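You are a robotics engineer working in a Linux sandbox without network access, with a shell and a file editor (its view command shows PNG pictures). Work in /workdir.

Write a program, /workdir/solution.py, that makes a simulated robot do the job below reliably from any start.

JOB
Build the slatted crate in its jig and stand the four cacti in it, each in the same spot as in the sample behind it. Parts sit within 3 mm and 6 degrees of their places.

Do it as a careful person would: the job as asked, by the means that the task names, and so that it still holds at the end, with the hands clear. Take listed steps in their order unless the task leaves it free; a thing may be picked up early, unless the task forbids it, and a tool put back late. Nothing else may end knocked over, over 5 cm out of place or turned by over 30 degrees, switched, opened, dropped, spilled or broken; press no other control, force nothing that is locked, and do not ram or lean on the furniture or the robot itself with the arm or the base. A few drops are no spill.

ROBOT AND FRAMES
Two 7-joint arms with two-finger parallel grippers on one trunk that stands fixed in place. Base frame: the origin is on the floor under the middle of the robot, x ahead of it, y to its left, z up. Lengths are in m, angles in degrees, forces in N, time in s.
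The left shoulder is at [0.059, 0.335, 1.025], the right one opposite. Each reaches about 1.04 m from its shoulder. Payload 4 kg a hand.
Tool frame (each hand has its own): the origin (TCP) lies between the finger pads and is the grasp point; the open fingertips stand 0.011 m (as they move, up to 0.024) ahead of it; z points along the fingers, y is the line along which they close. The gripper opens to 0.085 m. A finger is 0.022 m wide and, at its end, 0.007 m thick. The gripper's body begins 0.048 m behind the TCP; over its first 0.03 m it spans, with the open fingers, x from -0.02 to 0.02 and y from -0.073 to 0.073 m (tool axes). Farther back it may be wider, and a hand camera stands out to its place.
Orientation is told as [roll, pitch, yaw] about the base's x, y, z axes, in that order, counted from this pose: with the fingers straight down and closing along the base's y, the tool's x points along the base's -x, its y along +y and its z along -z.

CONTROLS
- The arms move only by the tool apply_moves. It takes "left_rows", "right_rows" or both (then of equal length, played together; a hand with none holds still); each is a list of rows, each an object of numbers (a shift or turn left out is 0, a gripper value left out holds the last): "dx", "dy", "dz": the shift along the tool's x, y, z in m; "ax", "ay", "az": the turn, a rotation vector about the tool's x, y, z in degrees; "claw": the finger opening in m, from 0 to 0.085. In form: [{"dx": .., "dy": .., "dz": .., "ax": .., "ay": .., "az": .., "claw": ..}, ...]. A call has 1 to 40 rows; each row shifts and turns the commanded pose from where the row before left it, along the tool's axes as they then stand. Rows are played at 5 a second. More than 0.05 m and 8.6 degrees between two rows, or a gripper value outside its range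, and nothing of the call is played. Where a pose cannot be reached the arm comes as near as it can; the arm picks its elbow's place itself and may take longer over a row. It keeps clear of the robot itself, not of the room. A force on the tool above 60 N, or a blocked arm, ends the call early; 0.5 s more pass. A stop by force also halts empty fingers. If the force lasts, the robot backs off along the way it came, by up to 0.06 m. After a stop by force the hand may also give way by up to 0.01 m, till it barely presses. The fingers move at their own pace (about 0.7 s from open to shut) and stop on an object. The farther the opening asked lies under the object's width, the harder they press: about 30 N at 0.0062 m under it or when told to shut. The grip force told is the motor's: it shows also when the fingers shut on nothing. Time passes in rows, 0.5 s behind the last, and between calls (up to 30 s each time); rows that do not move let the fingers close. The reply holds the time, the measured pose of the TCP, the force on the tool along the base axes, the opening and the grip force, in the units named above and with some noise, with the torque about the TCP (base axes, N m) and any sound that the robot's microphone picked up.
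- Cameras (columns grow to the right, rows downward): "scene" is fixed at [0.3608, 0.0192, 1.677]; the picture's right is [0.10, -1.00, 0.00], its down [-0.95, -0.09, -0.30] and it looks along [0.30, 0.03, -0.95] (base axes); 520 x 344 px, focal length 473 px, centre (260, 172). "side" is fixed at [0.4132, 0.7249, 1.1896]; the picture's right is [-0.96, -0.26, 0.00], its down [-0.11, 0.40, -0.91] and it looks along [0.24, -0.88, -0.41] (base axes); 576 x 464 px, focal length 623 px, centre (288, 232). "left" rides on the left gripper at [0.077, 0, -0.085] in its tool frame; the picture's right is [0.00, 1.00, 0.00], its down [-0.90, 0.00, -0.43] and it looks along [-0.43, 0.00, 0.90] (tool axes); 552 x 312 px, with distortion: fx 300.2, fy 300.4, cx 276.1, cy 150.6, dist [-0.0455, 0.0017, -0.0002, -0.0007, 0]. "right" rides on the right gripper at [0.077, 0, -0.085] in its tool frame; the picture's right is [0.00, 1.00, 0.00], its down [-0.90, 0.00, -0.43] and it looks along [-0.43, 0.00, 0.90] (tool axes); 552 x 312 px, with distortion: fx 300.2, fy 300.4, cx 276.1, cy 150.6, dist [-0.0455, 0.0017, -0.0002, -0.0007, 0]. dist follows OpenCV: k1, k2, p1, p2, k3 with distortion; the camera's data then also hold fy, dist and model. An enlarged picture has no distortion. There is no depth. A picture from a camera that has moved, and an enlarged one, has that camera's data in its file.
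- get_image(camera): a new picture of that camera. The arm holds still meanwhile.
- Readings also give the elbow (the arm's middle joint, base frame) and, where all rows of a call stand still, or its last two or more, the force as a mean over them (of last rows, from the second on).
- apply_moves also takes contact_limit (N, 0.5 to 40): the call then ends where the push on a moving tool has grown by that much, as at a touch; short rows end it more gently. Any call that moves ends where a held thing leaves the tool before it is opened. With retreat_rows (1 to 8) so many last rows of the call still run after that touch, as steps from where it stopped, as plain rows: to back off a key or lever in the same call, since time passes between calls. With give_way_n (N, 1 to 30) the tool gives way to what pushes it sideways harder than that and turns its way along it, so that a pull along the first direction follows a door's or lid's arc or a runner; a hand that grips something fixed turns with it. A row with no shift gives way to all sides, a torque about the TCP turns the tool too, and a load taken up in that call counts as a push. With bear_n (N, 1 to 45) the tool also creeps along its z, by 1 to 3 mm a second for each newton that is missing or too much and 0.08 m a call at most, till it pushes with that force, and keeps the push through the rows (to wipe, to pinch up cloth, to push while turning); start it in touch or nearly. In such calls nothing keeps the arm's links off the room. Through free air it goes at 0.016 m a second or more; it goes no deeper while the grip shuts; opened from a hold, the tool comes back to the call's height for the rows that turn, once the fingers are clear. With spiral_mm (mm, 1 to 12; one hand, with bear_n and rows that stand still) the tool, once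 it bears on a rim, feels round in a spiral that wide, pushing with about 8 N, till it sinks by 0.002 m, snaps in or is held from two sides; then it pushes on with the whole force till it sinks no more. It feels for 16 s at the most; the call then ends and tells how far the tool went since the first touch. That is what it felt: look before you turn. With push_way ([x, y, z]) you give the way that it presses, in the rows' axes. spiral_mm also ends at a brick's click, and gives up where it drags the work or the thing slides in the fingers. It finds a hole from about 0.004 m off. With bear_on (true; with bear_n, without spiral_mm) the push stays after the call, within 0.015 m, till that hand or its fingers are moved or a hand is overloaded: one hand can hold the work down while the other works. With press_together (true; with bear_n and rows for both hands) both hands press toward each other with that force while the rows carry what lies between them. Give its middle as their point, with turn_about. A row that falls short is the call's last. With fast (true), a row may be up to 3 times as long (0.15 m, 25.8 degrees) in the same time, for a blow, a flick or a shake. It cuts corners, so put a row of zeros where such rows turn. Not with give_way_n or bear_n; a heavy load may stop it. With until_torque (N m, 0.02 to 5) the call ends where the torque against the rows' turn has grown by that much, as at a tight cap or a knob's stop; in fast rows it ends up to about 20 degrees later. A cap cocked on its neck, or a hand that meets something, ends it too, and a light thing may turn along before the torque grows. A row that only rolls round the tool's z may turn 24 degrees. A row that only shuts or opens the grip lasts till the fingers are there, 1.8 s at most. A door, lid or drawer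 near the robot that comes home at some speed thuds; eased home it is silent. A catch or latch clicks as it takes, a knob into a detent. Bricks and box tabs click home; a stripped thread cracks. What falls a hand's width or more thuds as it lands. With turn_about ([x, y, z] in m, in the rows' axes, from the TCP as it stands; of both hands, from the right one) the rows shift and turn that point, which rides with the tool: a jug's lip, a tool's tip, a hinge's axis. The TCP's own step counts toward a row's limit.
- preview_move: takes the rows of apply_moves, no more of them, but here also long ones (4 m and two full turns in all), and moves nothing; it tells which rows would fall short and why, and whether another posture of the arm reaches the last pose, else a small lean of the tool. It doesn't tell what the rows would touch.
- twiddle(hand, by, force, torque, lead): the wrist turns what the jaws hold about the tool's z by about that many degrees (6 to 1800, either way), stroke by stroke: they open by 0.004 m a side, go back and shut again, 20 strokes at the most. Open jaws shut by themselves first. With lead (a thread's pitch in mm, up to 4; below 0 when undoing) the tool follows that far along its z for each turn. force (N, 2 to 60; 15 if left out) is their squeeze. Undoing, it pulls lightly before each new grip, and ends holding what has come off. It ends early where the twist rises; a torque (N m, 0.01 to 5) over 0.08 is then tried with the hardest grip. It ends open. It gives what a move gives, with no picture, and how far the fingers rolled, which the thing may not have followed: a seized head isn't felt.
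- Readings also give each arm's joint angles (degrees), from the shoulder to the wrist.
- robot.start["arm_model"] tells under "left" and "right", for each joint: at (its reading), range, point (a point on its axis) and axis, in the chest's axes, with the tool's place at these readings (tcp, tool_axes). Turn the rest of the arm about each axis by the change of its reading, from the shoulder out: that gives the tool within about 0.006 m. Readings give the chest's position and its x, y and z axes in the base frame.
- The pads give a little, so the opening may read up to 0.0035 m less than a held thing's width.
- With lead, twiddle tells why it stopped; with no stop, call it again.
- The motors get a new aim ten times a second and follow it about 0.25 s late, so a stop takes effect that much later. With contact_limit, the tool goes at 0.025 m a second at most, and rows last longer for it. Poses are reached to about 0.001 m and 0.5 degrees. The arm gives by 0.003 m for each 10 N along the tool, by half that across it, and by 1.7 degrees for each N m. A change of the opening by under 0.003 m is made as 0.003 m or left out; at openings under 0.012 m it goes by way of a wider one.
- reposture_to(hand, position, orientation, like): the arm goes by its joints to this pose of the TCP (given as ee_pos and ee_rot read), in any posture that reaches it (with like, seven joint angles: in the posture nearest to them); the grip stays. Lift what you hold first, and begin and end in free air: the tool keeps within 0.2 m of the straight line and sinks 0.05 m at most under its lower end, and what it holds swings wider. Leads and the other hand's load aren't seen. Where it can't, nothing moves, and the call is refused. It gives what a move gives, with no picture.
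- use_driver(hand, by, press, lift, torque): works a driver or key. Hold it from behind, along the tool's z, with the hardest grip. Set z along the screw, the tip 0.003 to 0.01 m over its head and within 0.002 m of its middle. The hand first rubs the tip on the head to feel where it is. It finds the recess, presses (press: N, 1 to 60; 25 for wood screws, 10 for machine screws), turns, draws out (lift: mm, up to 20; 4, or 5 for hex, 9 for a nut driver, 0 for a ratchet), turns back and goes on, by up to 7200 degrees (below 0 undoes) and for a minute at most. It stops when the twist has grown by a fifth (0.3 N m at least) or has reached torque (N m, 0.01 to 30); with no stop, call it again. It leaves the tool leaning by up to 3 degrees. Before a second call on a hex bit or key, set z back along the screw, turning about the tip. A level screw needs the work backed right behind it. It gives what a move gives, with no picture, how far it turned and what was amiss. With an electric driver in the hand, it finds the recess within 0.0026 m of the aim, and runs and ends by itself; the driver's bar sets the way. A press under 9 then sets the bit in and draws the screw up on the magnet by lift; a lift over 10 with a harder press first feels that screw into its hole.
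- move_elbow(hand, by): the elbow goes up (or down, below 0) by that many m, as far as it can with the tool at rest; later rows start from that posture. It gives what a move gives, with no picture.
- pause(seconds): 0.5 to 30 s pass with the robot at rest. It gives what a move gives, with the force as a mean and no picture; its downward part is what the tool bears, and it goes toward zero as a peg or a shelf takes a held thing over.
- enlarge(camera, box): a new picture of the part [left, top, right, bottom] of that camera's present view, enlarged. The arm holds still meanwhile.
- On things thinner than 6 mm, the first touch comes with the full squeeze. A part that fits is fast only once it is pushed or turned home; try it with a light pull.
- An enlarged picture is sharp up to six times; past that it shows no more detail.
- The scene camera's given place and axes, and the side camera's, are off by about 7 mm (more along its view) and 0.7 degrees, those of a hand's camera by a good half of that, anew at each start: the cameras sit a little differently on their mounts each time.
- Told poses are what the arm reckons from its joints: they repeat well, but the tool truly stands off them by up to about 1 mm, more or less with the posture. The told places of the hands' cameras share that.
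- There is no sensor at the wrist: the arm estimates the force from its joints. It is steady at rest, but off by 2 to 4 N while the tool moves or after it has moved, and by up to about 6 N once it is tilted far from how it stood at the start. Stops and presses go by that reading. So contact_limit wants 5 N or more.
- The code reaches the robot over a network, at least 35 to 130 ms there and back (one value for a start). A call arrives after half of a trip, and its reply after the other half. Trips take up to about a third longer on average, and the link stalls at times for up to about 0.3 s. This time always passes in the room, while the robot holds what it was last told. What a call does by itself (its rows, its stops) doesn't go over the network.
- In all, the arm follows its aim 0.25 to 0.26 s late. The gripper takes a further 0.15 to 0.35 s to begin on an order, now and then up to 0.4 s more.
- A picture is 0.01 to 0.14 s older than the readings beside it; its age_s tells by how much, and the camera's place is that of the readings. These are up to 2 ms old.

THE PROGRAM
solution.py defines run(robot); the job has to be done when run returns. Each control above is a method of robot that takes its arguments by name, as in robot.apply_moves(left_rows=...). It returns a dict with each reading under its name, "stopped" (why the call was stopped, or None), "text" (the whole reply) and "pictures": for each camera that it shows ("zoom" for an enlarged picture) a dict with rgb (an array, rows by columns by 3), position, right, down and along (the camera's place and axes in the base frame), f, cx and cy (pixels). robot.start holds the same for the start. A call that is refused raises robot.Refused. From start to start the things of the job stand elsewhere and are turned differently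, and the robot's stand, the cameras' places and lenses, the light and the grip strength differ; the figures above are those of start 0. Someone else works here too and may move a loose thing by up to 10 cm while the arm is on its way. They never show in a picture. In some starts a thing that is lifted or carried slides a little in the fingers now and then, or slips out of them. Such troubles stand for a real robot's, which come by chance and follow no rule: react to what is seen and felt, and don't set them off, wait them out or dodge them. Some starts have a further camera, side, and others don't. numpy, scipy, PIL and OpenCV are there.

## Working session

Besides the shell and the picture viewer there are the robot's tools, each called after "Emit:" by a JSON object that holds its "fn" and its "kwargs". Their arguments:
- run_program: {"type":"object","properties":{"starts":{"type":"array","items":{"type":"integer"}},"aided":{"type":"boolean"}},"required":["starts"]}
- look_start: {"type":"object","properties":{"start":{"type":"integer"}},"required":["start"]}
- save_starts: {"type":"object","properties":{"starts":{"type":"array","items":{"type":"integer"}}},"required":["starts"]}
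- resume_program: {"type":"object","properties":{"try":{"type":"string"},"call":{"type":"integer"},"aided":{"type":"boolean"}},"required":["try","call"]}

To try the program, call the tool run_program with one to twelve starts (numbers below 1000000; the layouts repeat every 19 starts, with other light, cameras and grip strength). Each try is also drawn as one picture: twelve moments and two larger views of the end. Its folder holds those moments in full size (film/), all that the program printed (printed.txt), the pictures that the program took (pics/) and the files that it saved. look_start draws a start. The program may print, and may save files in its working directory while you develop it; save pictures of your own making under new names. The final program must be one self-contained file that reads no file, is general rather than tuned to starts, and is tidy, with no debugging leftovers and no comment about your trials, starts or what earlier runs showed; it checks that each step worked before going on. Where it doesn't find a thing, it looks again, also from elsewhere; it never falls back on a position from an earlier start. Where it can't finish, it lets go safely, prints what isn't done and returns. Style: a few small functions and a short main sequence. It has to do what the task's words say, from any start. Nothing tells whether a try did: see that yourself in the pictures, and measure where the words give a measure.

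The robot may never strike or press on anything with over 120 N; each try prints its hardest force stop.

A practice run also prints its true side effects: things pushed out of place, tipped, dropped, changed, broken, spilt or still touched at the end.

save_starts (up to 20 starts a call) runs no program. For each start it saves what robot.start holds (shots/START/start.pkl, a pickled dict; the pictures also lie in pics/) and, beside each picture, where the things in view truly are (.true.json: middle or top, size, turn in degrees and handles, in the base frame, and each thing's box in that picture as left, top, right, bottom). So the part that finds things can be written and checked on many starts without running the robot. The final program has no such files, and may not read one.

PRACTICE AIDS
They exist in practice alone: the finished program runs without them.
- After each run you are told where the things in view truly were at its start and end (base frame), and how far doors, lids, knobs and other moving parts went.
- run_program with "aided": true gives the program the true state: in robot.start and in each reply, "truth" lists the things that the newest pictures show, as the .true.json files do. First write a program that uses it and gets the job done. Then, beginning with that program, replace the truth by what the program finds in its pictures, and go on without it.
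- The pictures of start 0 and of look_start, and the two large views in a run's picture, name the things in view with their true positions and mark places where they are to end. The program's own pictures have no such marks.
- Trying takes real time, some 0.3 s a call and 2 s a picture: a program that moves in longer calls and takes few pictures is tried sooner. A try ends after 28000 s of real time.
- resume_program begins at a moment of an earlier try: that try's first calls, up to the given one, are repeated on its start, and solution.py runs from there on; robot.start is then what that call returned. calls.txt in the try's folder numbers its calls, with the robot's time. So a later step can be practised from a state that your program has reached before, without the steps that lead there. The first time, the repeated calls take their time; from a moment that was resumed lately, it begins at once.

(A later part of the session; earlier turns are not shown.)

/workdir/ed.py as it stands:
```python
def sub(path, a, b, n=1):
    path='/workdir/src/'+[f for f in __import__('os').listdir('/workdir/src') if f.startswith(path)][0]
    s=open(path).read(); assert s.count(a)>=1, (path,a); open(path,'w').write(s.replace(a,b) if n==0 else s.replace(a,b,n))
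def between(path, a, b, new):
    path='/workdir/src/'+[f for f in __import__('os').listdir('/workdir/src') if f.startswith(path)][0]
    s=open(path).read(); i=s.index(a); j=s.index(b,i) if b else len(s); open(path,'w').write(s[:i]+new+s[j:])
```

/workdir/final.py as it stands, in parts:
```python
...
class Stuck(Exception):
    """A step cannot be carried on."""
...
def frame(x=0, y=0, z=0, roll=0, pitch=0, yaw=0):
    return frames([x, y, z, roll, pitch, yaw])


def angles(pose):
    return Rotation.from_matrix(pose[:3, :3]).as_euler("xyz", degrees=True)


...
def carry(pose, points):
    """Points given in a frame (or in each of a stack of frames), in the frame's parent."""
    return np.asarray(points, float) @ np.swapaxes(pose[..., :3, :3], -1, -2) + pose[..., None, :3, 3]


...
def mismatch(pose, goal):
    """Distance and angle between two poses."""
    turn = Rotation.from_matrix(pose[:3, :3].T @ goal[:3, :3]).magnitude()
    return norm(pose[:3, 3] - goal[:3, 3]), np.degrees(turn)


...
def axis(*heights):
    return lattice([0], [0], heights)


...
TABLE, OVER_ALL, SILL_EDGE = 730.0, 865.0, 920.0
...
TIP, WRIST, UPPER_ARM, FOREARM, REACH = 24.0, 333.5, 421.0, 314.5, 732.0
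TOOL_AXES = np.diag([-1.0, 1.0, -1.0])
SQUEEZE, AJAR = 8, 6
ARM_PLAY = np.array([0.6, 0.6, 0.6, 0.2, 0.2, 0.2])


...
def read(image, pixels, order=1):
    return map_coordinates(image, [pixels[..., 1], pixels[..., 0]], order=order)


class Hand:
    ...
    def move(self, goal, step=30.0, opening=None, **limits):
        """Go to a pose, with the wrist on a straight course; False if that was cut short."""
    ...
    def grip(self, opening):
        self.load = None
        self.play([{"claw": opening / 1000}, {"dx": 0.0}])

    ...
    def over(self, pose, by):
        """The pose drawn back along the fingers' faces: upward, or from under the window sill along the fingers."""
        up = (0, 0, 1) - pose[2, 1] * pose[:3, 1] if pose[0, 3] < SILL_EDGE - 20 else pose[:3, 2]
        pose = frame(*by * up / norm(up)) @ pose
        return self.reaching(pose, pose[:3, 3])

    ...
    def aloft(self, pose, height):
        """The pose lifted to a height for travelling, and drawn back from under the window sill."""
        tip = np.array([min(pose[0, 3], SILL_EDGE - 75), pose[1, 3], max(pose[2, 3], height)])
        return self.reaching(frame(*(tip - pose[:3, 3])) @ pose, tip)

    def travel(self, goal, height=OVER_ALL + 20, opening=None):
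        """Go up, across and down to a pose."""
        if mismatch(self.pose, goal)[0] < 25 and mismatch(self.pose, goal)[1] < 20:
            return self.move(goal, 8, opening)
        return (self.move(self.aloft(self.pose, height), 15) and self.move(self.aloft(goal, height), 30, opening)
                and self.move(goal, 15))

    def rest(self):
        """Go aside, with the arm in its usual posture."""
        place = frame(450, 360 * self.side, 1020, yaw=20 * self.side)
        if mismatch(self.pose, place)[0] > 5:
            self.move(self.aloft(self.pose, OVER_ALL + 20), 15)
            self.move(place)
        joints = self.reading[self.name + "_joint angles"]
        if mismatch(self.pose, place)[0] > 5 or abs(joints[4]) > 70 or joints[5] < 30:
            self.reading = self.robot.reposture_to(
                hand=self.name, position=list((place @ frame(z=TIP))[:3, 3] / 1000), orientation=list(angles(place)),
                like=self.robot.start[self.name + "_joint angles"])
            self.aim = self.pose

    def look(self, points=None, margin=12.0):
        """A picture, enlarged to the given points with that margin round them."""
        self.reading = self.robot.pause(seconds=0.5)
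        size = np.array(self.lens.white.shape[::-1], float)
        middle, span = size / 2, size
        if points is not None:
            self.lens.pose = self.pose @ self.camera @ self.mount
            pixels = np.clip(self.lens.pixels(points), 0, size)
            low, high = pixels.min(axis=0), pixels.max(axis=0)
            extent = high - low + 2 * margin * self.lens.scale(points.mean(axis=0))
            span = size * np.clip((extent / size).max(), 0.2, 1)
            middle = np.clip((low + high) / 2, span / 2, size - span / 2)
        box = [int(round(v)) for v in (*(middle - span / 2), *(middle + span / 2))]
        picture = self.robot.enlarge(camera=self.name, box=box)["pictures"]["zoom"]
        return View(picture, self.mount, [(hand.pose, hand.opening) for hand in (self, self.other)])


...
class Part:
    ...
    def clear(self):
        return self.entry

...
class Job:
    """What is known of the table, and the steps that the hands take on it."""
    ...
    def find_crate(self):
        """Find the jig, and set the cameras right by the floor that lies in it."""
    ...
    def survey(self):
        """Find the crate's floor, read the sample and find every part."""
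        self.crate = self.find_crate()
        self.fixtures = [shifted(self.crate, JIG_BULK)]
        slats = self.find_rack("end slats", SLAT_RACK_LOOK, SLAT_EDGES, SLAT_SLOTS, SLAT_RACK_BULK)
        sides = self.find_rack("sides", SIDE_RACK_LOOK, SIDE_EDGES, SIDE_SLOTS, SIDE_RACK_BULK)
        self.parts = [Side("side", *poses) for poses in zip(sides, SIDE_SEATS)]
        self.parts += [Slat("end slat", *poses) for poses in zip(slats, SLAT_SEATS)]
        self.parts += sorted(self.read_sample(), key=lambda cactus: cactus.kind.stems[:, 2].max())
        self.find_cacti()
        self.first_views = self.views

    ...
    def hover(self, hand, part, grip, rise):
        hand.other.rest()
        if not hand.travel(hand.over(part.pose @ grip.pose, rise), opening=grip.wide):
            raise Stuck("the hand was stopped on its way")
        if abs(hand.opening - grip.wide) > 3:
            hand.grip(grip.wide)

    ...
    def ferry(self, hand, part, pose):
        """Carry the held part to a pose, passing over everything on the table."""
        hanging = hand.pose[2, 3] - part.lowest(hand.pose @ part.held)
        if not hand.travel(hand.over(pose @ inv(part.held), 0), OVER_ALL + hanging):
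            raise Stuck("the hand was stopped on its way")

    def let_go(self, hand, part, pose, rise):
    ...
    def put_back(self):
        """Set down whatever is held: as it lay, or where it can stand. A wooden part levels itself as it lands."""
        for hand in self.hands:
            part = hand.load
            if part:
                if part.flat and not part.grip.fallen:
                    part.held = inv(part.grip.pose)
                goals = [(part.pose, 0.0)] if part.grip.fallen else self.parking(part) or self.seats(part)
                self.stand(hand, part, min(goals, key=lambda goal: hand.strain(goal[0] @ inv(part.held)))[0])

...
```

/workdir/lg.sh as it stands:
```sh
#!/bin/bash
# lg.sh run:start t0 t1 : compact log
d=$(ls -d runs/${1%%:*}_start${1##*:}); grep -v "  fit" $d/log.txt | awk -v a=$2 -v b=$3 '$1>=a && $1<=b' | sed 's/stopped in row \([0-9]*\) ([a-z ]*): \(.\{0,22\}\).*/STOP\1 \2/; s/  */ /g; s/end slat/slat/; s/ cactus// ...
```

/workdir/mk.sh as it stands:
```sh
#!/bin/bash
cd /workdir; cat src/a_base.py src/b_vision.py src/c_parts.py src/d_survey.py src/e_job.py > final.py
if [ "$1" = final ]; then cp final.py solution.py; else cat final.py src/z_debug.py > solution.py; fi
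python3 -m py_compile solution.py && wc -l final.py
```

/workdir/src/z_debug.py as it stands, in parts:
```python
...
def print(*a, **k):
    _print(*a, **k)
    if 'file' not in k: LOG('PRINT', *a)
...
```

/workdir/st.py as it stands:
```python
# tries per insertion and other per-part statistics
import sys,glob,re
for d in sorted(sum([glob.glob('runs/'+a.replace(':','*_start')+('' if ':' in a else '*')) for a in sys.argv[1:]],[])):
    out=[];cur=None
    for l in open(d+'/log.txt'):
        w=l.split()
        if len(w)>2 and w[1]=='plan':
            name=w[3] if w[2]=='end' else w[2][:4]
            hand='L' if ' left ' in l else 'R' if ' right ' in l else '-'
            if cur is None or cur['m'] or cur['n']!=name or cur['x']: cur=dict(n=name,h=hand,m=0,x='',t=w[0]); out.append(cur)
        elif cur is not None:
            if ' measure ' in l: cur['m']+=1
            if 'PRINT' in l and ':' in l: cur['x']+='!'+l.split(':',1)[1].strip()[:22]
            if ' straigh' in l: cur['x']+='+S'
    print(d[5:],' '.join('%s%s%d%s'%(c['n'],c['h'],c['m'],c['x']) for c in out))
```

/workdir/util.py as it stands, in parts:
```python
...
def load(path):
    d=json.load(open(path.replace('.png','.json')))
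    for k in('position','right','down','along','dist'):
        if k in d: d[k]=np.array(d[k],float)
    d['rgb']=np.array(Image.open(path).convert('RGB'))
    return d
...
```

Emit:
{"fn": "save_starts", "kwargs": {"starts": [120,121,122,123,124,125,126,127,128,129,130,131,132,133,134,135,136,137,138,139]}}

```text
shots/120: start.pkl, pics/000_scene.true.json, pics/000_right.true.json, pics/000_left.true.json, pics/000_side.true.json
shots/121: start.pkl, pics/000_scene.true.json, pics/000_right.true.json, pics/000_left.true.json, pics/000_side.true.json
shots/122: start.pkl, pics/000_scene.true.json, pics/000_right.true.json, pics/000_left.true.json, pics/000_side.true.json
shots/123: start.pkl, pics/000_scene.true.json, pics/000_right.true.json, pics/000_left.true.json, pics/000_side.true.json
shots/124: start.pkl, pics/000_scene.true.json, pics/000_right.true.json, pics/000_left.true.json, pics/000_side.true.json
shots/125: start.pkl, pics/000_scene.true.json, pics/000_right.true.json, pics/000_left.true.json, pics/000_side.true.json
shots/126: start.pkl, pics/000_scene.true.json, pics/000_right.true.json, pics/000_left.true.json, pics/000_side.true.json
shots/127: start.pkl, pics/000_scene.true.json, pics/000_right.true.json, pics/000_left.true.json, pics/000_side.true.json
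shots/128: start.pkl, pics/000_scene.true.json, pics/000_right.true.json, pics/000_left.true.json, pics/000_side.true.json
shots/129: start.pkl, pics/000_scene.true.json, pics/000_right.true.json, pics/000_left.true.json, pics/000_side.true.json
shots/130: start.pkl, pics/000_scene.true.json, pics/000_right.true.json, pics/000_left.true.json, pics/000_side.true.json
shots/131: start.pkl, pics/000_scene.true.json, pics/000_right.true.json, pics/000_left.true.json, pics/000_side.true.json
shots/132: start.pkl, pics/000_scene.true.json, pics/000_right.true.json, pics/000_left.true.json, pics/000_side.true.json
shots/133: start.pkl, pics/000_scene.true.json, pics/000_right.true.json, pics/000_left.true.json, pics/000_side.true.json
shots/134: start.pkl, pics/000_scene.true.json, pics/000_right.true.json, pics/000_left.true.json, pics/000_side.true.json
shots/135: start.pkl, pics/000_scene.true.json, pics/000_right.true.json, pics/000_left.true.json, pics/000_side.true.json
shots/136: start.pkl, pics/000_scene.true.json, pics/000_right.true.json, pics/000_left.true.json, pics/000_side.true.json
shots/137: start.pkl, pics/000_scene.true.json, pics/000_right.true.json, pics/000_left.true.json, pics/000_side.true.json
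shots/138: start.pkl, pics/000_scene.true.json, pics/000_right.true.json, pics/000_left.true.json, pics/000_side.true.json
shots/139: start.pkl, pics/000_scene.true.json, pics/000_right.true.json, pics/000_left.true.json, pics/000_side.true.json
```

Emit:
{"fn": "save_starts", "kwargs": {"starts": [140,141,142,143,144,145,146,147,148,149,150,151,152,153,154,155,156,157,158,159]}}

```text
shots/140: start.pkl, pics/000_scene.true.json, pics/000_right.true.json, pics/000_left.true.json, pics/000_side.true.json
shots/141: start.pkl, pics/000_scene.true.json, pics/000_right.true.json, pics/000_left.true.json, pics/000_side.true.json
shots/142: start.pkl, pics/000_scene.true.json, pics/000_right.true.json, pics/000_left.true.json, pics/000_side.true.json
shots/143: start.pkl, pics/000_scene.true.json, pics/000_right.true.json, pics/000_left.true.json, pics/000_side.true.json
shots/144: start.pkl, pics/000_scene.true.json, pics/000_right.true.json, pics/000_left.true.json, pics/000_side.true.json
shots/145: start.pkl, pics/000_scene.true.json, pics/000_right.true.json, pics/000_left.true.json, pics/000_side.true.json
shots/146: start.pkl, pics/000_scene.true.json, pics/000_right.true.json, pics/000_left.true.json, pics/000_side.true.json
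shots/147: start.pkl, pics/000_scene.true.json, pics/000_right.true.json, pics/000_left.true.json, pics/000_side.true.json
shots/148: start.pkl, pics/000_scene.true.json, pics/000_right.true.json, pics/000_left.true.json, pics/000_side.true.json
shots/149: start.pkl, pics/000_scene.true.json, pics/000_right.true.json, pics/000_left.true.json, pics/000_side.true.json
shots/150: start.pkl, pics/000_scene.true.json, pics/000_right.true.json, pics/000_left.true.json, pics/000_side.true.json
shots/151: start.pkl, pics/000_scene.true.json, pics/000_right.true.json, pics/000_left.true.json, pics/000_side.true.json
shots/152: start.pkl, pics/000_scene.true.json, pics/000_right.true.json, pics/000_left.true.json, pics/000_side.true.json
shots/153: start.pkl, pics/000_scene.true.json, pics/000_right.true.json, pics/000_left.true.json, pics/000_side.true.json
shots/154: start.pkl, pics/000_scene.true.json, pics/000_right.true.json, pics/000_left.true.json, pics/000_side.true.json
shots/155: start.pkl, pics/000_scene.true.json, pics/000_right.true.json, pics/000_left.true.json, pics/000_side.true.json
shots/156: start.pkl, pics/000_scene.true.json, pics/000_right.true.json, pics/000_left.true.json, pics/000_side.true.json
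shots/157: start.pkl, pics/000_scene.true.json, pics/000_right.true.json, pics/000_left.true.json, pics/000_side.true.json
shots/158: start.pkl, pics/000_scene.true.json, pics/000_right.true.json, pics/000_left.true.json, pics/000_side.true.json
shots/159: start.pkl, pics/000_scene.true.json, pics/000_right.true.json, pics/000_left.true.json, pics/000_side.true.json
```

```bash
cd /workdir && python - <<'E'
import pickle,glob,numpy as np,json
np.set_printoptions(precision=1,suppress=True,linewidth=170)
A={'left':[],'right':[]}
for s in list(range(19))+list(range(100,160)):
    st=pickle.load(open(f'shots/{s}/start.pkl','rb'))
    for h in A:
        j=st[h+'_joint angles']; A[h].append([*j,*(1000*np.array(st[h+'_ee_pos'])),*st[h+'_ee_rot'],1000*st[h+'_gripper_width']])
        if j[1]<5 or abs(j[0])>50 or j[5]<40 or abs(j[4])>60: print(s,h,j,st[h+'_ee_pos'],st[h+'_elbow'])
    if 'side' not in st['pictures']: print(s,'no side',end='; ')
print()
for h in A: print(h,np.percentile(A[h],[0,50,100],axis=0))
def things(s):
    d=json.load(open(f'shots/{s}/pics/000_scene.true.json')); d=d if isinstance(d,list) else d.get('things',d)
    return {x['name']:x['centre'] for x in d if 'cactus' in x['name']}
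for s in range(100,160):
    a,b=things(s),things(s%19); dd=[np.abs(np.subtract(a[k],b[k])).max() for k in a if k in b]
    if dd and max(dd)>0.002: print('differs',s,max(dd))
E
grep -h "reposture\|repos" runs/0[23]*/log.txt | cut -c1-160 | head -5; python - <<'E'
import pickle,numpy as np,glob
for d in glob.glob('/workdir/runs/034_start2[38]'):
  for n,b in pickle.load(open(d+'/rec.pkl','rb'))['states'].items():
    if n!='views': b=pickle.loads(b); r=max((h['reading'] for h in b['hands']),key=lambda r:r['time']); print(n,r['left_joint angles'],r['right_joint angles'])
E
```

```text
left [[ -43.1   13.5  -74.5   72.8  -22.    68.6 -160.6  419.5  128.2  971.8   -0.1   -0.2   -0.2   85. ]
 [ -10.6   28.3  -40.3   84.6   18.3   77.7  146.4  497.5  219.2 1019.7    0.     0.     0.    85.2]
 [  29.5   43.    49.8   92.8   40.8   86.8  162.6  565.2  357.3 1079.2    0.1    0.2    0.2   85.3]]
right [[ -43.8   16.3  -83.8   70.2   -7.8   71.3 -134.7  421.1 -624.4  971.9   -0.2   -0.4   -0.3   85. ]
 [ -14.1   32.3  -50.4   82.6   24.1   79.   141.7  498.8 -197.  1021.1    0.     0.     0.    85.2]
 [   9.8   46.6   19.6   92.8   43.9   90.2  154.7  558.1  -97.9 1080.4    0.2    0.1    0.3   85.3]]
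160 [19.0, 48.0, -50.5, 40.9, 49.2, 90.0, 131.3] [-34.5, 46.6, -83.9, 69.9, 57.6, 85.4, 143.7]
191 [25.9, 33.3, -49.5, 97.9, 64.0, 63.8, 78.7] [19.2, 60.6, -28.0, 51.0, 29.3, 76.8, -132.6]
224 [22.1, 39.2, -45.5, 85.9, 64.2, 61.8, 91.7] [-2.0, 76.5, -66.5, 38.6, 41.3, 73.1, 61.0]
261 [5.7, 48.6, -5.6, 50.3, -28.2, 77.3, -94.0] [5.5, 57.7, -39.7, 62.1, 41.6, 64.6, -45.1]
298 [26.4, 58.0, -4.7, 49.8, 8.2, 65.7, -31.8] [-12.5, 51.4, -35.3, 51.7, -4.5, 76.8, -99.2]
335 [7.9, 48.2, 0.1, 50.7, -32.5, 78.4, -91.7] [8.3, 52.4, -31.0, 71.3, 39.9, 52.5, -48.2]
372 [27.7, 59.7, -0.1, 45.4, 2.8, 69.7, -28.2] [-11.1, 50.4, -30.9, 52.1, -8.4, 76.8, -96.9]
410 [40.1, 63.8, 5.3, 38.4, 5.5, 65.4, -39.9] [-21.3, 52.1, -31.6, 48.6, -7.6, 84.1, -88.6]
447 [29.0, 58.5, 2.1, 48.1, 1.9, 67.0, -28.3] [-11.0, 50.3, -30.0, 52.1, -9.5, 76.9, -96.4]
477 [37.0, 34.9, -33.9, 75.7, 49.7, 77.4, 81.6] [20.8, 63.7, -25.4, 35.3, 22.5, 84.4, -76.5]
535 [-1.4, 19.1, -39.6, 90.6, 24.7, 68.8, 116.1] [24.8, 61.3, -36.1, 65.4, 78.3, 76.5, 65.2]
566 [9.0, 43.4, 9.8, 53.4, -38.8, 84.0, -87.7] [7.4, 65.9, -58.3, 46.2, 51.5, 85.7, 132.0]
166 [33.2, 52.5, -44.7, 25.3, 45.7, 98.1, 131.0] [-43.0, 45.7, -81.7, 63.3, 50.7, 92.4, 158.7]
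197 [27.3, 32.2, -47.1, 98.6, 63.3, 62.1, 78.6] [21.2, 59.6, -22.0, 51.2, 24.1, 75.6, -130.4]
246 [23.6, 39.2, -42.3, 87.0, 63.8, 59.2, 91.1] [-4.2, 75.5, -64.2, 40.6, 34.3, 70.5, 63.9]
283 [6.6, 48.2, -2.8, 51.0, -30.3, 77.6, -92.6] [7.7, 56.2, -33.6, 62.3, 35.7, 62.5, -41.8]
320 [27.5, 59.5, -1.4, 46.1, 4.5, 69.1, -29.3] [-10.3, 50.5, -29.3, 51.3, -9.6, 77.3, -96.6]
362 [9.6, 47.8, 4.4, 51.3, -35.6, 79.0, -90.3] [9.8, 53.2, -27.6, 67.5, 33.5, 55.3, -42.7]
399 [28.9, 59.9, 3.1, 45.1, 0.2, 70.0, -27.4] [-8.7, 49.5, -24.2, 51.6, -13.8, 77.8, -94.5]
437 [40.4, 64.4, 7.1, 36.7, 3.0, 67.1, -38.4] [-18.3, 50.9, -22.8, 48.4, -14.4, 84.9, -85.1]
475 [28.8, 59.6, 3.3, 45.9, -0.2, 69.2, -26.9] [-7.8, 49.4, -22.0, 51.4, -15.5, 78.1, -93.7]
505 [35.6, 33.4, -33.1, 77.4, 47.7, 76.1, 83.2] [21.4, 63.4, -18.7, 34.6, 14.1, 84.3, -75.6]
536 [7.7, 50.1, 10.2, 39.7, -39.9, 89.9, -91.4] [15.7, 57.6, -24.2, 47.2, 24.6, 72.1, -35.2]
566 [36.1, 33.9, -32.9, 73.2, 45.2, 78.4, 86.2] [20.0, 54.3, -18.3, 54.4, 23.2, 70.9, -74.3]
612 [7.7, 37.2, -36.9, 49.8, 21.1, 99.2, 144.7] [-14.1, 43.7, -73.7, 57.2, 42.3, 103.7, 137.7]
```

```bash
cd /workdir && python - <<'E'
import pickle,glob,numpy as np,json
for s in list(range(19))+list(range(100,160)):
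    st=pickle.load(open(f'shots/{s}/start.pkl','rb'))
    for h in ('left','right'):
        j=st[h+'_joint angles']
        if j[6]<0 or j[2]>-5 or abs(st[h+'_ee_pos'][1])>0.36 or abs(st[h+'_ee_pos'][1])<0.11: print(s,h,j,st[h+'_ee_pos'],st[h+'_elbow'])
E
cat > tests/post.py <<'E'
def run(robot):
    job = Job(robot)
    for hand in job.hands:
        print(hand.name, 'start', hand.reading[hand.name + '_joint angles'])
        hand.rest(); r = hand.reading
        print(hand.name, 'rest', r[hand.name + '_joint angles'], r[hand.name + '_ee_pos'], r[hand.name + '_elbow'], r['time'], r['stopped'])
E
cat mkt.sh
```

```text
16 right [9.8, 35.2, -30.2, 70.5, 17.2, 78.6, 141.3] [0.5348, -0.0979, 1.0005] [0.298, -0.296, 1.3701]
103 left [29.2, 28.4, 48.0, 86.4, -21.5, 74.7, -159.0] [0.527, 0.34, 0.9986] [0.242, 0.237, 1.3931]
110 right [-25.9, 23.5, 19.6, 78.2, -7.8, 79.7, -134.7] [0.4319, -0.6244, 1.0432] [0.2101, -0.409, 1.41]
111 right [9.0, 34.3, -30.3, 70.2, 16.9, 79.7, 142.1] [0.5333, -0.104, 1.0106] [0.2919, -0.2989, 1.3739]
112 right [9.1, 22.4, -31.4, 80.7, 11.6, 80.1, 139.5] [0.4475, -0.1053, 1.0523] [0.216, -0.311, 1.415]
116 left [29.5, 29.4, 46.9, 85.3, -22.0, 74.6, -160.6] [0.5358, 0.3273, 0.9945] [0.247, 0.2329, 1.3889]
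136 right [7.7, 36.0, -31.7, 75.0, 18.6, 74.2, 140.6] [0.5324, -0.1061, 0.9737] [0.303, -0.304, 1.367]
148 left [29.0, 29.2, 47.1, 86.9, -21.8, 73.5, -159.4] [0.5293, 0.3355, 0.9889] [0.2459, 0.2352, 1.3899]
155 left [28.9, 26.9, 49.8, 87.7, -20.9, 75.1, -156.7] [0.5153, 0.3573, 1.0054] [0.2339, 0.243, 1.398]
#!/bin/bash
# mkt.sh test.py [run:start call] : solution = final + debug + test (with a saved state)
cd /workdir; ./mk.sh >/dev/null
if [ -n "$2" ]; then python3 - "$2" "$3" >> solution.py <<'P'
import sys,glob,pickle,base64,zlib
d=glob.glob('runs/'+sys.argv[1].replace(':','*_start'))[0]; S=pickle.load(open(d+'/rec.pkl','rb'))['states']
print('_AT = 0'); print('_CALL =', sys.argv[2])
print('import base64, zlib\n_STATE = zlib.decompress(base64.b64decode(%r))'%base64.b64encode(zlib.compress(S[int(sys.argv[2])])))
if 'views' in S: print('_VIEWS = base64.b64decode(%r)'%base64.b64encode(S['views']))
P
fi
cat $1 >> solution.py; python3 -m py_compile solution.py && echo ok
```

```bash
cd /workdir && python - <<'E'
from ed import *
between('a','''        joints = self.reading[self.name + "_joint angles"]''','''    def look(self''','''        if mismatch(self.pose, place)[0] > 5 or np.abs(self.reading[self.name + "_joint angles"] - USUAL).max() > 50:
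            self.reading = self.robot.reposture_to(
                hand=self.name, position=(place @ frame(z=TIP))[:3, 3].dot(0.001).tolist(),
                orientation=angles(place).tolist(), like=USUAL.tolist())
            self.aim = self.pose

''')
sub('a','''SQUEEZE, AJAR = 8, 6
''','''SQUEEZE, AJAR = 8, 6
USUAL = np.array([-15.0, 25.0, -35.0, 85.0, 15.0, 75.0, 140.0])  # joint angles with the elbow up and a little outward
''')
sub('a','(place @ frame(z=TIP))[:3, 3].dot(0.001).tolist()','(carry(place, axis(TIP))[0] / 1000).tolist()')
sub('e','''        self.crate = self.find_crate()
''','''        for hand in self.hands:
            hand.rest()
        self.crate = self.find_crate()
''')
E
./mkt.sh tests/post.py
```

```text
ok
```

Emit:
{"fn": "run_program", "kwargs": {"starts": [27,103,110,3], "aided": true}}

```text
start 27: the program ran to its end; ended at 14 s after 5 calls; force stops 0; side effects: none; picture: runs/038_start27/film.png
truly, at the start (base frame, m): slatted crate side middle [0.727, -0.185, 0.769], turned -90.0 degrees; slatted crate side middle [0.775, -0.185, 0.769], turned -90.0 degrees; eared end slat middle [0.626, 0.231, 0.744], turned -90.0 degrees; eared end slat middle [0.626, 0.195, 0.744], turned -90.0 degrees; eared end slat middle [0.626, 0.159, 0.744], turned -90.0 degrees; eared end slat middle [0.74, 0.231, 0.744], turned -90.0 degrees; eared end slat middle [0.74, 0.195, 0.744], turned -90.0 degrees; eared end slat middle [0.74, 0.159, 0.744], turned -90.0 degrees; big potted barrel cactus middle [0.635, -0.131, 0.76], turned -179.0 degrees; big potted cluster cactus middle [0.617, 0.127, 0.77], turned -68.0 degrees; big potted saguaro cactus middle [0.533, 0.009, 0.777], turned 163.0 degrees; big potted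 column cactus middle [0.572, -0.192, 0.772], turned 77.0 degrees; dresser cornice middle [0.537, 0.4, 0.739], turned -90.0 degrees; dresser shelf middle [0.601, 0.385, 0.748], turned -90.0 degrees; dresser shelf middle [0.659, 0.385, 0.748], turned -90.0 degrees; plate rack middle [0.74, 0.385, 0.787], turned -90.0 degrees
truly, at the end (base frame, m): slatted crate side middle [0.727, -0.185, 0.769], turned -90.0 degrees; slatted crate side middle [0.775, -0.185, 0.769], turned -90.0 degrees; eared end slat middle [0.626, 0.231, 0.744], turned -90.0 degrees; eared end slat middle [0.626, 0.195, 0.744], turned -90.0 degrees; eared end slat middle [0.626, 0.159, 0.744], turned -90.0 degrees; eared end slat middle [0.74, 0.231, 0.744], turned -90.0 degrees; eared end slat middle [0.74, 0.195, 0.744], turned -90.0 degrees; eared end slat middle [0.74, 0.159, 0.744], turned -90.0 degrees; big potted barrel cactus middle [0.635, -0.131, 0.76], turned -179.0 degrees; big potted cluster cactus middle [0.617, 0.127, 0.77], turned -68.0 degrees; big potted saguaro cactus middle [0.533, 0.009, 0.777], turned 163.0 degrees; big potted column cactus middle [0.572, -0.192, 0.772], turned 77.0 degrees; dresser cornice middle [0.537, 0.4, 0.739], turned -90.0 degrees; dresser shelf middle [0.601, 0.385, 0.748], turned -90.0 degrees; dresser shelf middle [0.659, 0.385, 0.748], turned -90.0 degrees; plate rack middle [0.74, 0.385, 0.787], turned -90.0 degrees
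left start [132.0, -44.7, 78.4, 90.8, 44.2, 97.5, 129.2]
left rest [-29.6, 14.7, -32.2, 92.3, 8.0, 75.3, 156.2] [0.4503, 0.3599, 1.044] [0.1471, 0.387, 1.4329] 10.3 None
right start [3.9, 21.7, -36.5, 81.7, 12.9, 80.7, 139.5]
right rest [-25.6, 14.0, -26.6, 92.4, 6.2, 75.1, 158.4] [0.4502, -0.3601, 1.0436] [0.1467, -0.3781, 1.434] 13.9 None

start 103: the program ran to its end; ended at 23 s after 5 calls; force stops 0; side effects: none; picture: runs/038_start103/film.png
truly, at the start (base frame, m): slatted crate side middle [0.726, -0.185, 0.769], turned -90.0 degrees; slatted crate side middle [0.774, -0.185, 0.769], turned -90.0 degrees; eared end slat middle [0.626, 0.231, 0.744], turned -90.0 degrees; eared end slat middle [0.626, 0.195, 0.744], turned -90.0 degrees; eared end slat middle [0.626, 0.159, 0.744], turned -90.0 degrees; eared end slat middle [0.74, 0.231, 0.744], turned -90.0 degrees; eared end slat middle [0.74, 0.195, 0.744], turned -90.0 degrees; eared end slat middle [0.74, 0.159, 0.744], turned -90.0 degrees; big potted barrel cactus middle [0.635, -0.131, 0.76], turned -179.0 degrees; big potted cluster cactus middle [0.617, 0.126, 0.77], turned -68.0 degrees; big potted saguaro cactus middle [0.533, 0.009, 0.777], turned 163.0 degrees; big potted column cactus middle [0.572, -0.192, 0.772], turned 77.0 degrees; dresser cornice middle [0.537, 0.4, 0.739], turned -90.0 degrees; dresser shelf middle [0.601, 0.385, 0.748], turned -90.0 degrees; dresser shelf middle [0.659, 0.385, 0.748], turned -90.0 degrees; plate rack middle [0.74, 0.385, 0.787], turned -90.0 degrees
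truly, at the end (base frame, m): slatted crate side middle [0.726, -0.185, 0.769], turned -90.0 degrees; slatted crate side middle [0.774, -0.185, 0.769], turned -90.0 degrees; eared end slat middle [0.626, 0.231, 0.744], turned -90.0 degrees; eared end slat middle [0.626, 0.195, 0.744], turned -90.0 degrees; eared end slat middle [0.626, 0.159, 0.744], turned -90.0 degrees; eared end slat middle [0.74, 0.231, 0.744], turned -90.0 degrees; eared end slat middle [0.74, 0.195, 0.744], turned -90.0 degrees; eared end slat middle [0.74, 0.159, 0.744], turned -90.0 degrees; big potted barrel cactus middle [0.635, -0.131, 0.76], turned -179.0 degrees; big potted cluster cactus middle [0.617, 0.126, 0.77], turned -68.0 degrees; big potted saguaro cactus middle [0.533, 0.009, 0.777], turned 163.0 degrees; big potted column cactus middle [0.572, -0.192, 0.772], turned 77.0 degrees; dresser cornice middle [0.537, 0.4, 0.739], turned -90.0 degrees; dresser shelf middle [0.601, 0.385, 0.748], turned -90.0 degrees; dresser shelf middle [0.659, 0.385, 0.748], turned -90.0 degrees; plate rack middle [0.74, 0.385, 0.787], turned -90.0 degrees
left start [29.2, 28.4, 48.0, 86.4, -21.5, 74.7, -159.0]
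left rest [-29.9, 14.9, -32.5, 92.3, 8.2, 75.4, 156.2] [0.4503, 0.3602, 1.0434] [0.1481, 0.388, 1.4318] 19.9 None
right start [-8.7, 31.6, -47.0, 77.7, 22.9, 80.2, 142.1]
right rest [-38.2, 16.9, -44.6, 92.1, 12.2, 75.9, 151.9] [0.4504, -0.3596, 1.0445] [0.148, -0.4089, 1.4291] 23.0 None

start 110: the program ran to its end; ended at 24 s after 5 calls; force stops 0; side effects: none; picture: runs/038_start110/film.png
truly, at the start (base frame, m): slatted crate side middle [0.726, -0.185, 0.769], turned -90.0 degrees; slatted crate side middle [0.774, -0.185, 0.769], turned -90.0 degrees; eared end slat middle [0.626, 0.231, 0.744], turned -90.0 degrees; eared end slat middle [0.626, 0.195, 0.744], turned -90.0 degrees; eared end slat middle [0.626, 0.159, 0.744], turned -90.0 degrees; eared end slat middle [0.74, 0.231, 0.744], turned -90.0 degrees; eared end slat middle [0.74, 0.195, 0.744], turned -90.0 degrees; eared end slat middle [0.74, 0.159, 0.744], turned -90.0 degrees; big potted barrel cactus middle [0.928, -0.159, 0.76], turned -101.0 degrees; big potted cluster cactus middle [0.513, 0.076, 0.77], turned -86.0 degrees; big potted saguaro cactus middle [0.623, -0.14, 0.777], turned 108.0 degrees; big potted column cactus middle [0.749, -0.29, 0.772], turned 38.0 degrees; dresser cornice middle [0.537, 0.4, 0.739], turned -90.0 degrees; dresser shelf middle [0.601, 0.385, 0.748], turned -90.0 degrees; dresser shelf middle [0.659, 0.385, 0.748], turned -90.0 degrees; plate rack middle [0.74, 0.385, 0.787], turned -90.0 degrees
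truly, at the end (base frame, m): slatted crate side middle [0.726, -0.185, 0.769], turned -90.0 degrees; slatted crate side middle [0.774, -0.185, 0.769], turned -90.0 degrees; eared end slat middle [0.626, 0.231, 0.744], turned -90.0 degrees; eared end slat middle [0.626, 0.195, 0.744], turned -90.0 degrees; eared end slat middle [0.626, 0.159, 0.744], turned -90.0 degrees; eared end slat middle [0.74, 0.231, 0.744], turned -90.0 degrees; eared end slat middle [0.74, 0.195, 0.744], turned -90.0 degrees; eared end slat middle [0.74, 0.159, 0.744], turned -90.0 degrees; big potted barrel cactus middle [0.928, -0.159, 0.76], turned -101.0 degrees; big potted cluster cactus middle [0.513, 0.076, 0.77], turned -86.0 degrees; big potted saguaro cactus middle [0.623, -0.14, 0.777], turned 108.0 degrees; big potted column cactus middle [0.749, -0.29, 0.772], turned 38.0 degrees; dresser cornice middle [0.537, 0.4, 0.739], turned -90.0 degrees; dresser shelf middle [0.601, 0.385, 0.748], turned -90.0 degrees; dresser shelf middle [0.659, 0.385, 0.748], turned -90.0 degrees; plate rack middle [0.74, 0.385, 0.787], turned -90.0 degrees
left start [-8.5, 18.2, -25.5, 84.6, 7.9, 79.0, 162.6]
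left rest [-19.7, 13.1, -18.9, 92.7, 4.4, 74.9, 160.1] [0.4497, 0.3602, 1.0444] [0.1458, 0.3671, 1.435] 2.5 None
right start [-25.9, 23.5, 19.6, 78.2, -7.8, 79.7, -134.7]
right rest [-29.7, 15.0, -32.5, 92.2, 8.3, 75.5, 155.8] [0.4502, -0.3605, 1.0436] [0.1479, -0.388, 1.4322] 23.8 None

start 3: the program ran to its end; ended at 6 s after 4 calls; force stops 0; side effects: none; picture: runs/038_start3/film.png
truly, at the start (base frame, m): slatted crate side middle [0.727, -0.135, 0.769], turned -90.0 degrees; slatted crate side middle [0.775, -0.135, 0.769], turned -90.0 degrees; eared end slat middle [0.626, 0.281, 0.744], turned -90.0 degrees; eared end slat middle [0.626, 0.245, 0.744], turned -90.0 degrees; eared end slat middle [0.626, 0.209, 0.744], turned -90.0 degrees; eared end slat middle [0.74, 0.281, 0.744], turned -90.0 degrees; eared end slat middle [0.74, 0.245, 0.744], turned -90.0 degrees; eared end slat middle [0.74, 0.209, 0.744], turned -90.0 degrees; big potted barrel cactus middle [0.529, -0.147, 0.76], turned -141.0 degrees; big potted cluster cactus middle [0.644, -0.049, 0.77], turned -152.0 degrees; big potted saguaro cactus middle [0.528, 0.032, 0.777], turned -56.0 degrees; big potted column cactus middle [0.521, 0.162, 0.772], turned -138.0 degrees; dresser shelf middle [0.601, 0.435, 0.748], turned -90.0 degrees; dresser cornice middle [0.537, 0.45, 0.739], turned -90.0 degrees; dresser shelf middle [0.659, 0.435, 0.748], turned -90.0 degrees; plate rack middle [0.74, 0.435, 0.787], turned -90.0 degrees
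truly, at the end (base frame, m): slatted crate side middle [0.727, -0.135, 0.769], turned -90.0 degrees; slatted crate side middle [0.775, -0.135, 0.769], turned -90.0 degrees; eared end slat middle [0.626, 0.281, 0.744], turned -90.0 degrees; eared end slat middle [0.626, 0.245, 0.744], turned -90.0 degrees; eared end slat middle [0.626, 0.209, 0.744], turned -90.0 degrees; eared end slat middle [0.74, 0.281, 0.744], turned -90.0 degrees; eared end slat middle [0.74, 0.245, 0.744], turned -90.0 degrees; eared end slat middle [0.74, 0.209, 0.744], turned -90.0 degrees; big potted barrel cactus middle [0.529, -0.147, 0.76], turned -141.0 degrees; big potted cluster cactus middle [0.644, -0.049, 0.77], turned -152.0 degrees; big potted saguaro cactus middle [0.528, 0.032, 0.777], turned -56.0 degrees; big potted column cactus middle [0.521, 0.162, 0.772], turned -138.0 degrees; dresser cornice middle [0.537, 0.45, 0.739], turned -90.0 degrees; dresser shelf middle [0.601, 0.435, 0.748], turned -90.0 degrees; dresser shelf middle [0.659, 0.435, 0.748], turned -90.0 degrees; plate rack middle [0.74, 0.435, 0.787], turned -90.0 degrees
left start [-31.9, 40.3, -74.0, 82.7, 38.6, 85.5, 138.9]
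left rest [-53.9, 30.4, -78.1, 91.6, 30.0, 82.8, 133.4] [0.4499, 0.3597, 1.0441] [0.1741, 0.5041, 1.3909] 2.7 None
right start [-12.8, 31.8, -51.0, 80.6, 25.0, 79.0, 141.7]
right rest [-41.7, 18.0, -49.8, 92.2, 14.2, 76.2, 150.1] [0.4495, -0.3601, 1.0443] [0.149, -0.419, 1.426] 6.0 None
```

```bash
cd /workdir && python - <<'E'
from ed import *
sub('a','[-15.0, 25.0, -35.0, 85.0, 15.0, 75.0, 140.0]','[-30.0, 15.0, -32.0, 92.0, 8.0, 75.0, 156.0]')
sub('a','USUAL).max() > 50','USUAL).max() > 30')
sub('a','''            self.move(self.aloft(self.pose, OVER_ALL + 20), 15)
            self.move(place)''','''            self.move(self.aloft(self.pose, OVER_ALL + (60 if self.load else 20)), 15)
            self.move(place)''')
sub('a','''    def rest(self):''','''    def go(self, goal, height=OVER_ALL + 20, opening=None):
        """Travel to a pose; if that is cut short, start afresh from the usual posture."""
        if not self.travel(goal, height, opening):
            self.rest()
            if not self.travel(goal, height, opening):
                raise Stuck("the hand was stopped on its way")

    def rest(self):''')
sub('e','''        if not hand.travel(hand.over(part.pose @ grip.pose, rise), opening=grip.wide):
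            raise Stuck("the hand was stopped on its way")
''','''        hand.go(hand.over(part.pose @ grip.pose, rise), opening=grip.wide)
''')
sub('e','''        if not hand.travel(hand.over(pose @ inv(part.held), 0), OVER_ALL + hanging):
            raise Stuck("the hand was stopped on its way")
''','''        hand.go(hand.over(pose @ inv(part.held), 0), OVER_ALL + hanging)
''')
E
cat > lg2.py <<'E'
# compact log with only the best of each group of measure fits
import sys,re,subprocess
out=subprocess.run(['./lg.sh']+sys.argv[1:4]+['L[0-9]* sight\\|lean'],capture_output=True,text=True).stdout.split('\n'); buf=[]
def flush():
    if buf: print(re.sub(r' measure \[\d+, \d+\]',' m%d'%len(buf),max(buf,key=lambda l:float(l.split('] ')[2].split()[0])))); buf.clear()
for l in out:
    if ' measure ' in l:
        if buf and buf[0].split('] ')[0].split('[')[1]!=l.split('] ')[0].split('[')[1]: flush()
        buf.append(l)
    else: flush(); print(l.replace('the force on the tool',''))
E
python - <<'E'
s=open('/workdir/st.py').read()
s=s.replace("if ' measure ' in l: cur['m']+=1","if ' measure ' in l:\n                key=l.split(']')[0].split('[')[1]; n=n+1 if key==cur.get('k') else 1; cur['m']+=n==1; cur['k']=key; cur['x']+='w'*(n==4)")
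open('/workdir/st.py','w').write(s)
E
python st.py 034:23 034:28 034:32; grep -n "state.*column\|state.*sag" runs/034_start2[38]/log.txt; python lg2.py 034:23 880 990 | cut -c1-170
```

```text
034_start23 sideR1 sideR1 slatR2 slatL2 slatR2 slatL2 slatL2 slatL2 barrR1 coluR4wwww clusR1 saguL1
034_start28 sideR1 sideR1 sideR0 slatR2 slatL2 slatR3 slatL2 slatL2 slatL2 barrR1 coluR1 clusR1 saguR1w clusR1
034_start32 sideR1 sideR1 slatL2 slatL2 slatL2 slatL2 slatL2 slatL2 barrL1 coluR1 clusR1 saguR1
runs/034_start23/log.txt:231:  778 state 477 column cactus
runs/034_start23/log.txt:429: 1016 state 566 saguaro cactus
runs/034_start28/log.txt:242:  799 state 505 column cactus
runs/034_start28/log.txt:275:  917 state 566 saguaro cactus
 880 #510 r [692.4 -57.2 870.8] F [0.0, -0.2, -3.1] w 14.5 g 15.9 right hand out of reach, approached as far as the arm can: row 14 (row 14: the arm would meet the other 
 882 #512 l [487. 163.7 1040.7] F [0.1, 0.9, -1.3] w 6.1 g 0.1 left hand out of reach, approached as far as the arm can: row 1 (row 1: the arm would meet the other arm; s
 885 L237 m38 column d [4.5 -1.4 3.3 -0.3 0.5 -7.2] 0.47 [690.7 -59.1 806.5 -0.1 0.5 -29.1] true [695. -59. 845.] top 887 yaw 170.0 tilt 1
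 908 #517 r [692.4 -57.3 870.6] F [-0.1, -0.3, -3.1] w 14.5 g 16.0 right hand out of reach, approached as far as the arm can: row 1 (row 1: the arm would meet the other a
 912 #518 r 7 [692.5 -56.2 812.3] F [-1.1, -1.3, 0.6] w 14.5 g 16.5 STOP19  
 918 #520 r [692.4 -57.8 865.8] F [0.3, -1.0, -1.4] w 14.5 g 16.1 right hand out of reach, approached as far as the arm can: row 13 (row 13: the arm would meet the other 
 920 #522 l [487.3 164.5 1040.6] F [0.0, 0.5, -0.8] w 6.1 g 0.1 left hand out of reach, approached as far as the arm can: row 1 (row 1: the arm would meet the other arm; 
 922 L277 m38 column d [5.2 1.5 2.3 -0.1 -0.4 9.7] 0.47 [692.2 -60.6 801.4 0.1 -0.3 -12.7] true [695. -60. 840.] top 883 yaw 169.0 tilt 2
 944 #527 r [692.3 -57.8 865.6] F [0.1, -1.0, -1.3] w 14.5 g 15.5 right hand out of reach, approached as far as the arm can: row 1 (row 1: the arm would meet the other ar
 947 #528 r 7 [692.6 -57.6 806.9] F [-1.1, -1.6, -0.5] w 14.5 g 16.2 
 949 #529 r 7 [692.1 -57.9 806.2] F [-0.6, -0.9, 0.4] w 14.5 g 15.9 STOP7  
 951 #530 r [692. -57.5 806.1] F [-0.3, 0.0, 0.1] w 20.4 g 0.0 
 953 #531 r [691.5 -58.2 865. ] F [-1.1, -1.0, -2.5] w 20.4 g 0.0 right hand out of reach, approached as far as the arm can: row 9 (row 9: the arm would meet the other ar
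 956 L307 judge [533, 535] column d [1.3 -0.6 2.1 -0.7 -3.5 5. ] 0.56 [696.8 -64.9 741. -0.7 -3.5 -20.5] true [696. -62. 781.] top 822 yaw 169.0 tilt 0
 956 state 535 cluster
 956 plan cluster 1.9 right [0 0 -9.] [0 0 -2.6] 19 [660.9 -63.7 738.9] 1.5s
 970 L308 look_ov [542] cluster d [-1.6 0 0 0.2 0 -4.5] 0.91 [559.7 -262.3 730. 0.2 0 109.5] true [559. -261. 770.] top 809 yaw 113.0 tilt 0
 974 #544 r 8 [559.8 -261.8 792. ] F [-0.5, 0.0, 0.7] w 30.4 g 0.0 
 976 #545 r [559.9 -261.8 792.2] F [-0.6, 0.3, 0.7] w 18.1 g 25.5 
```

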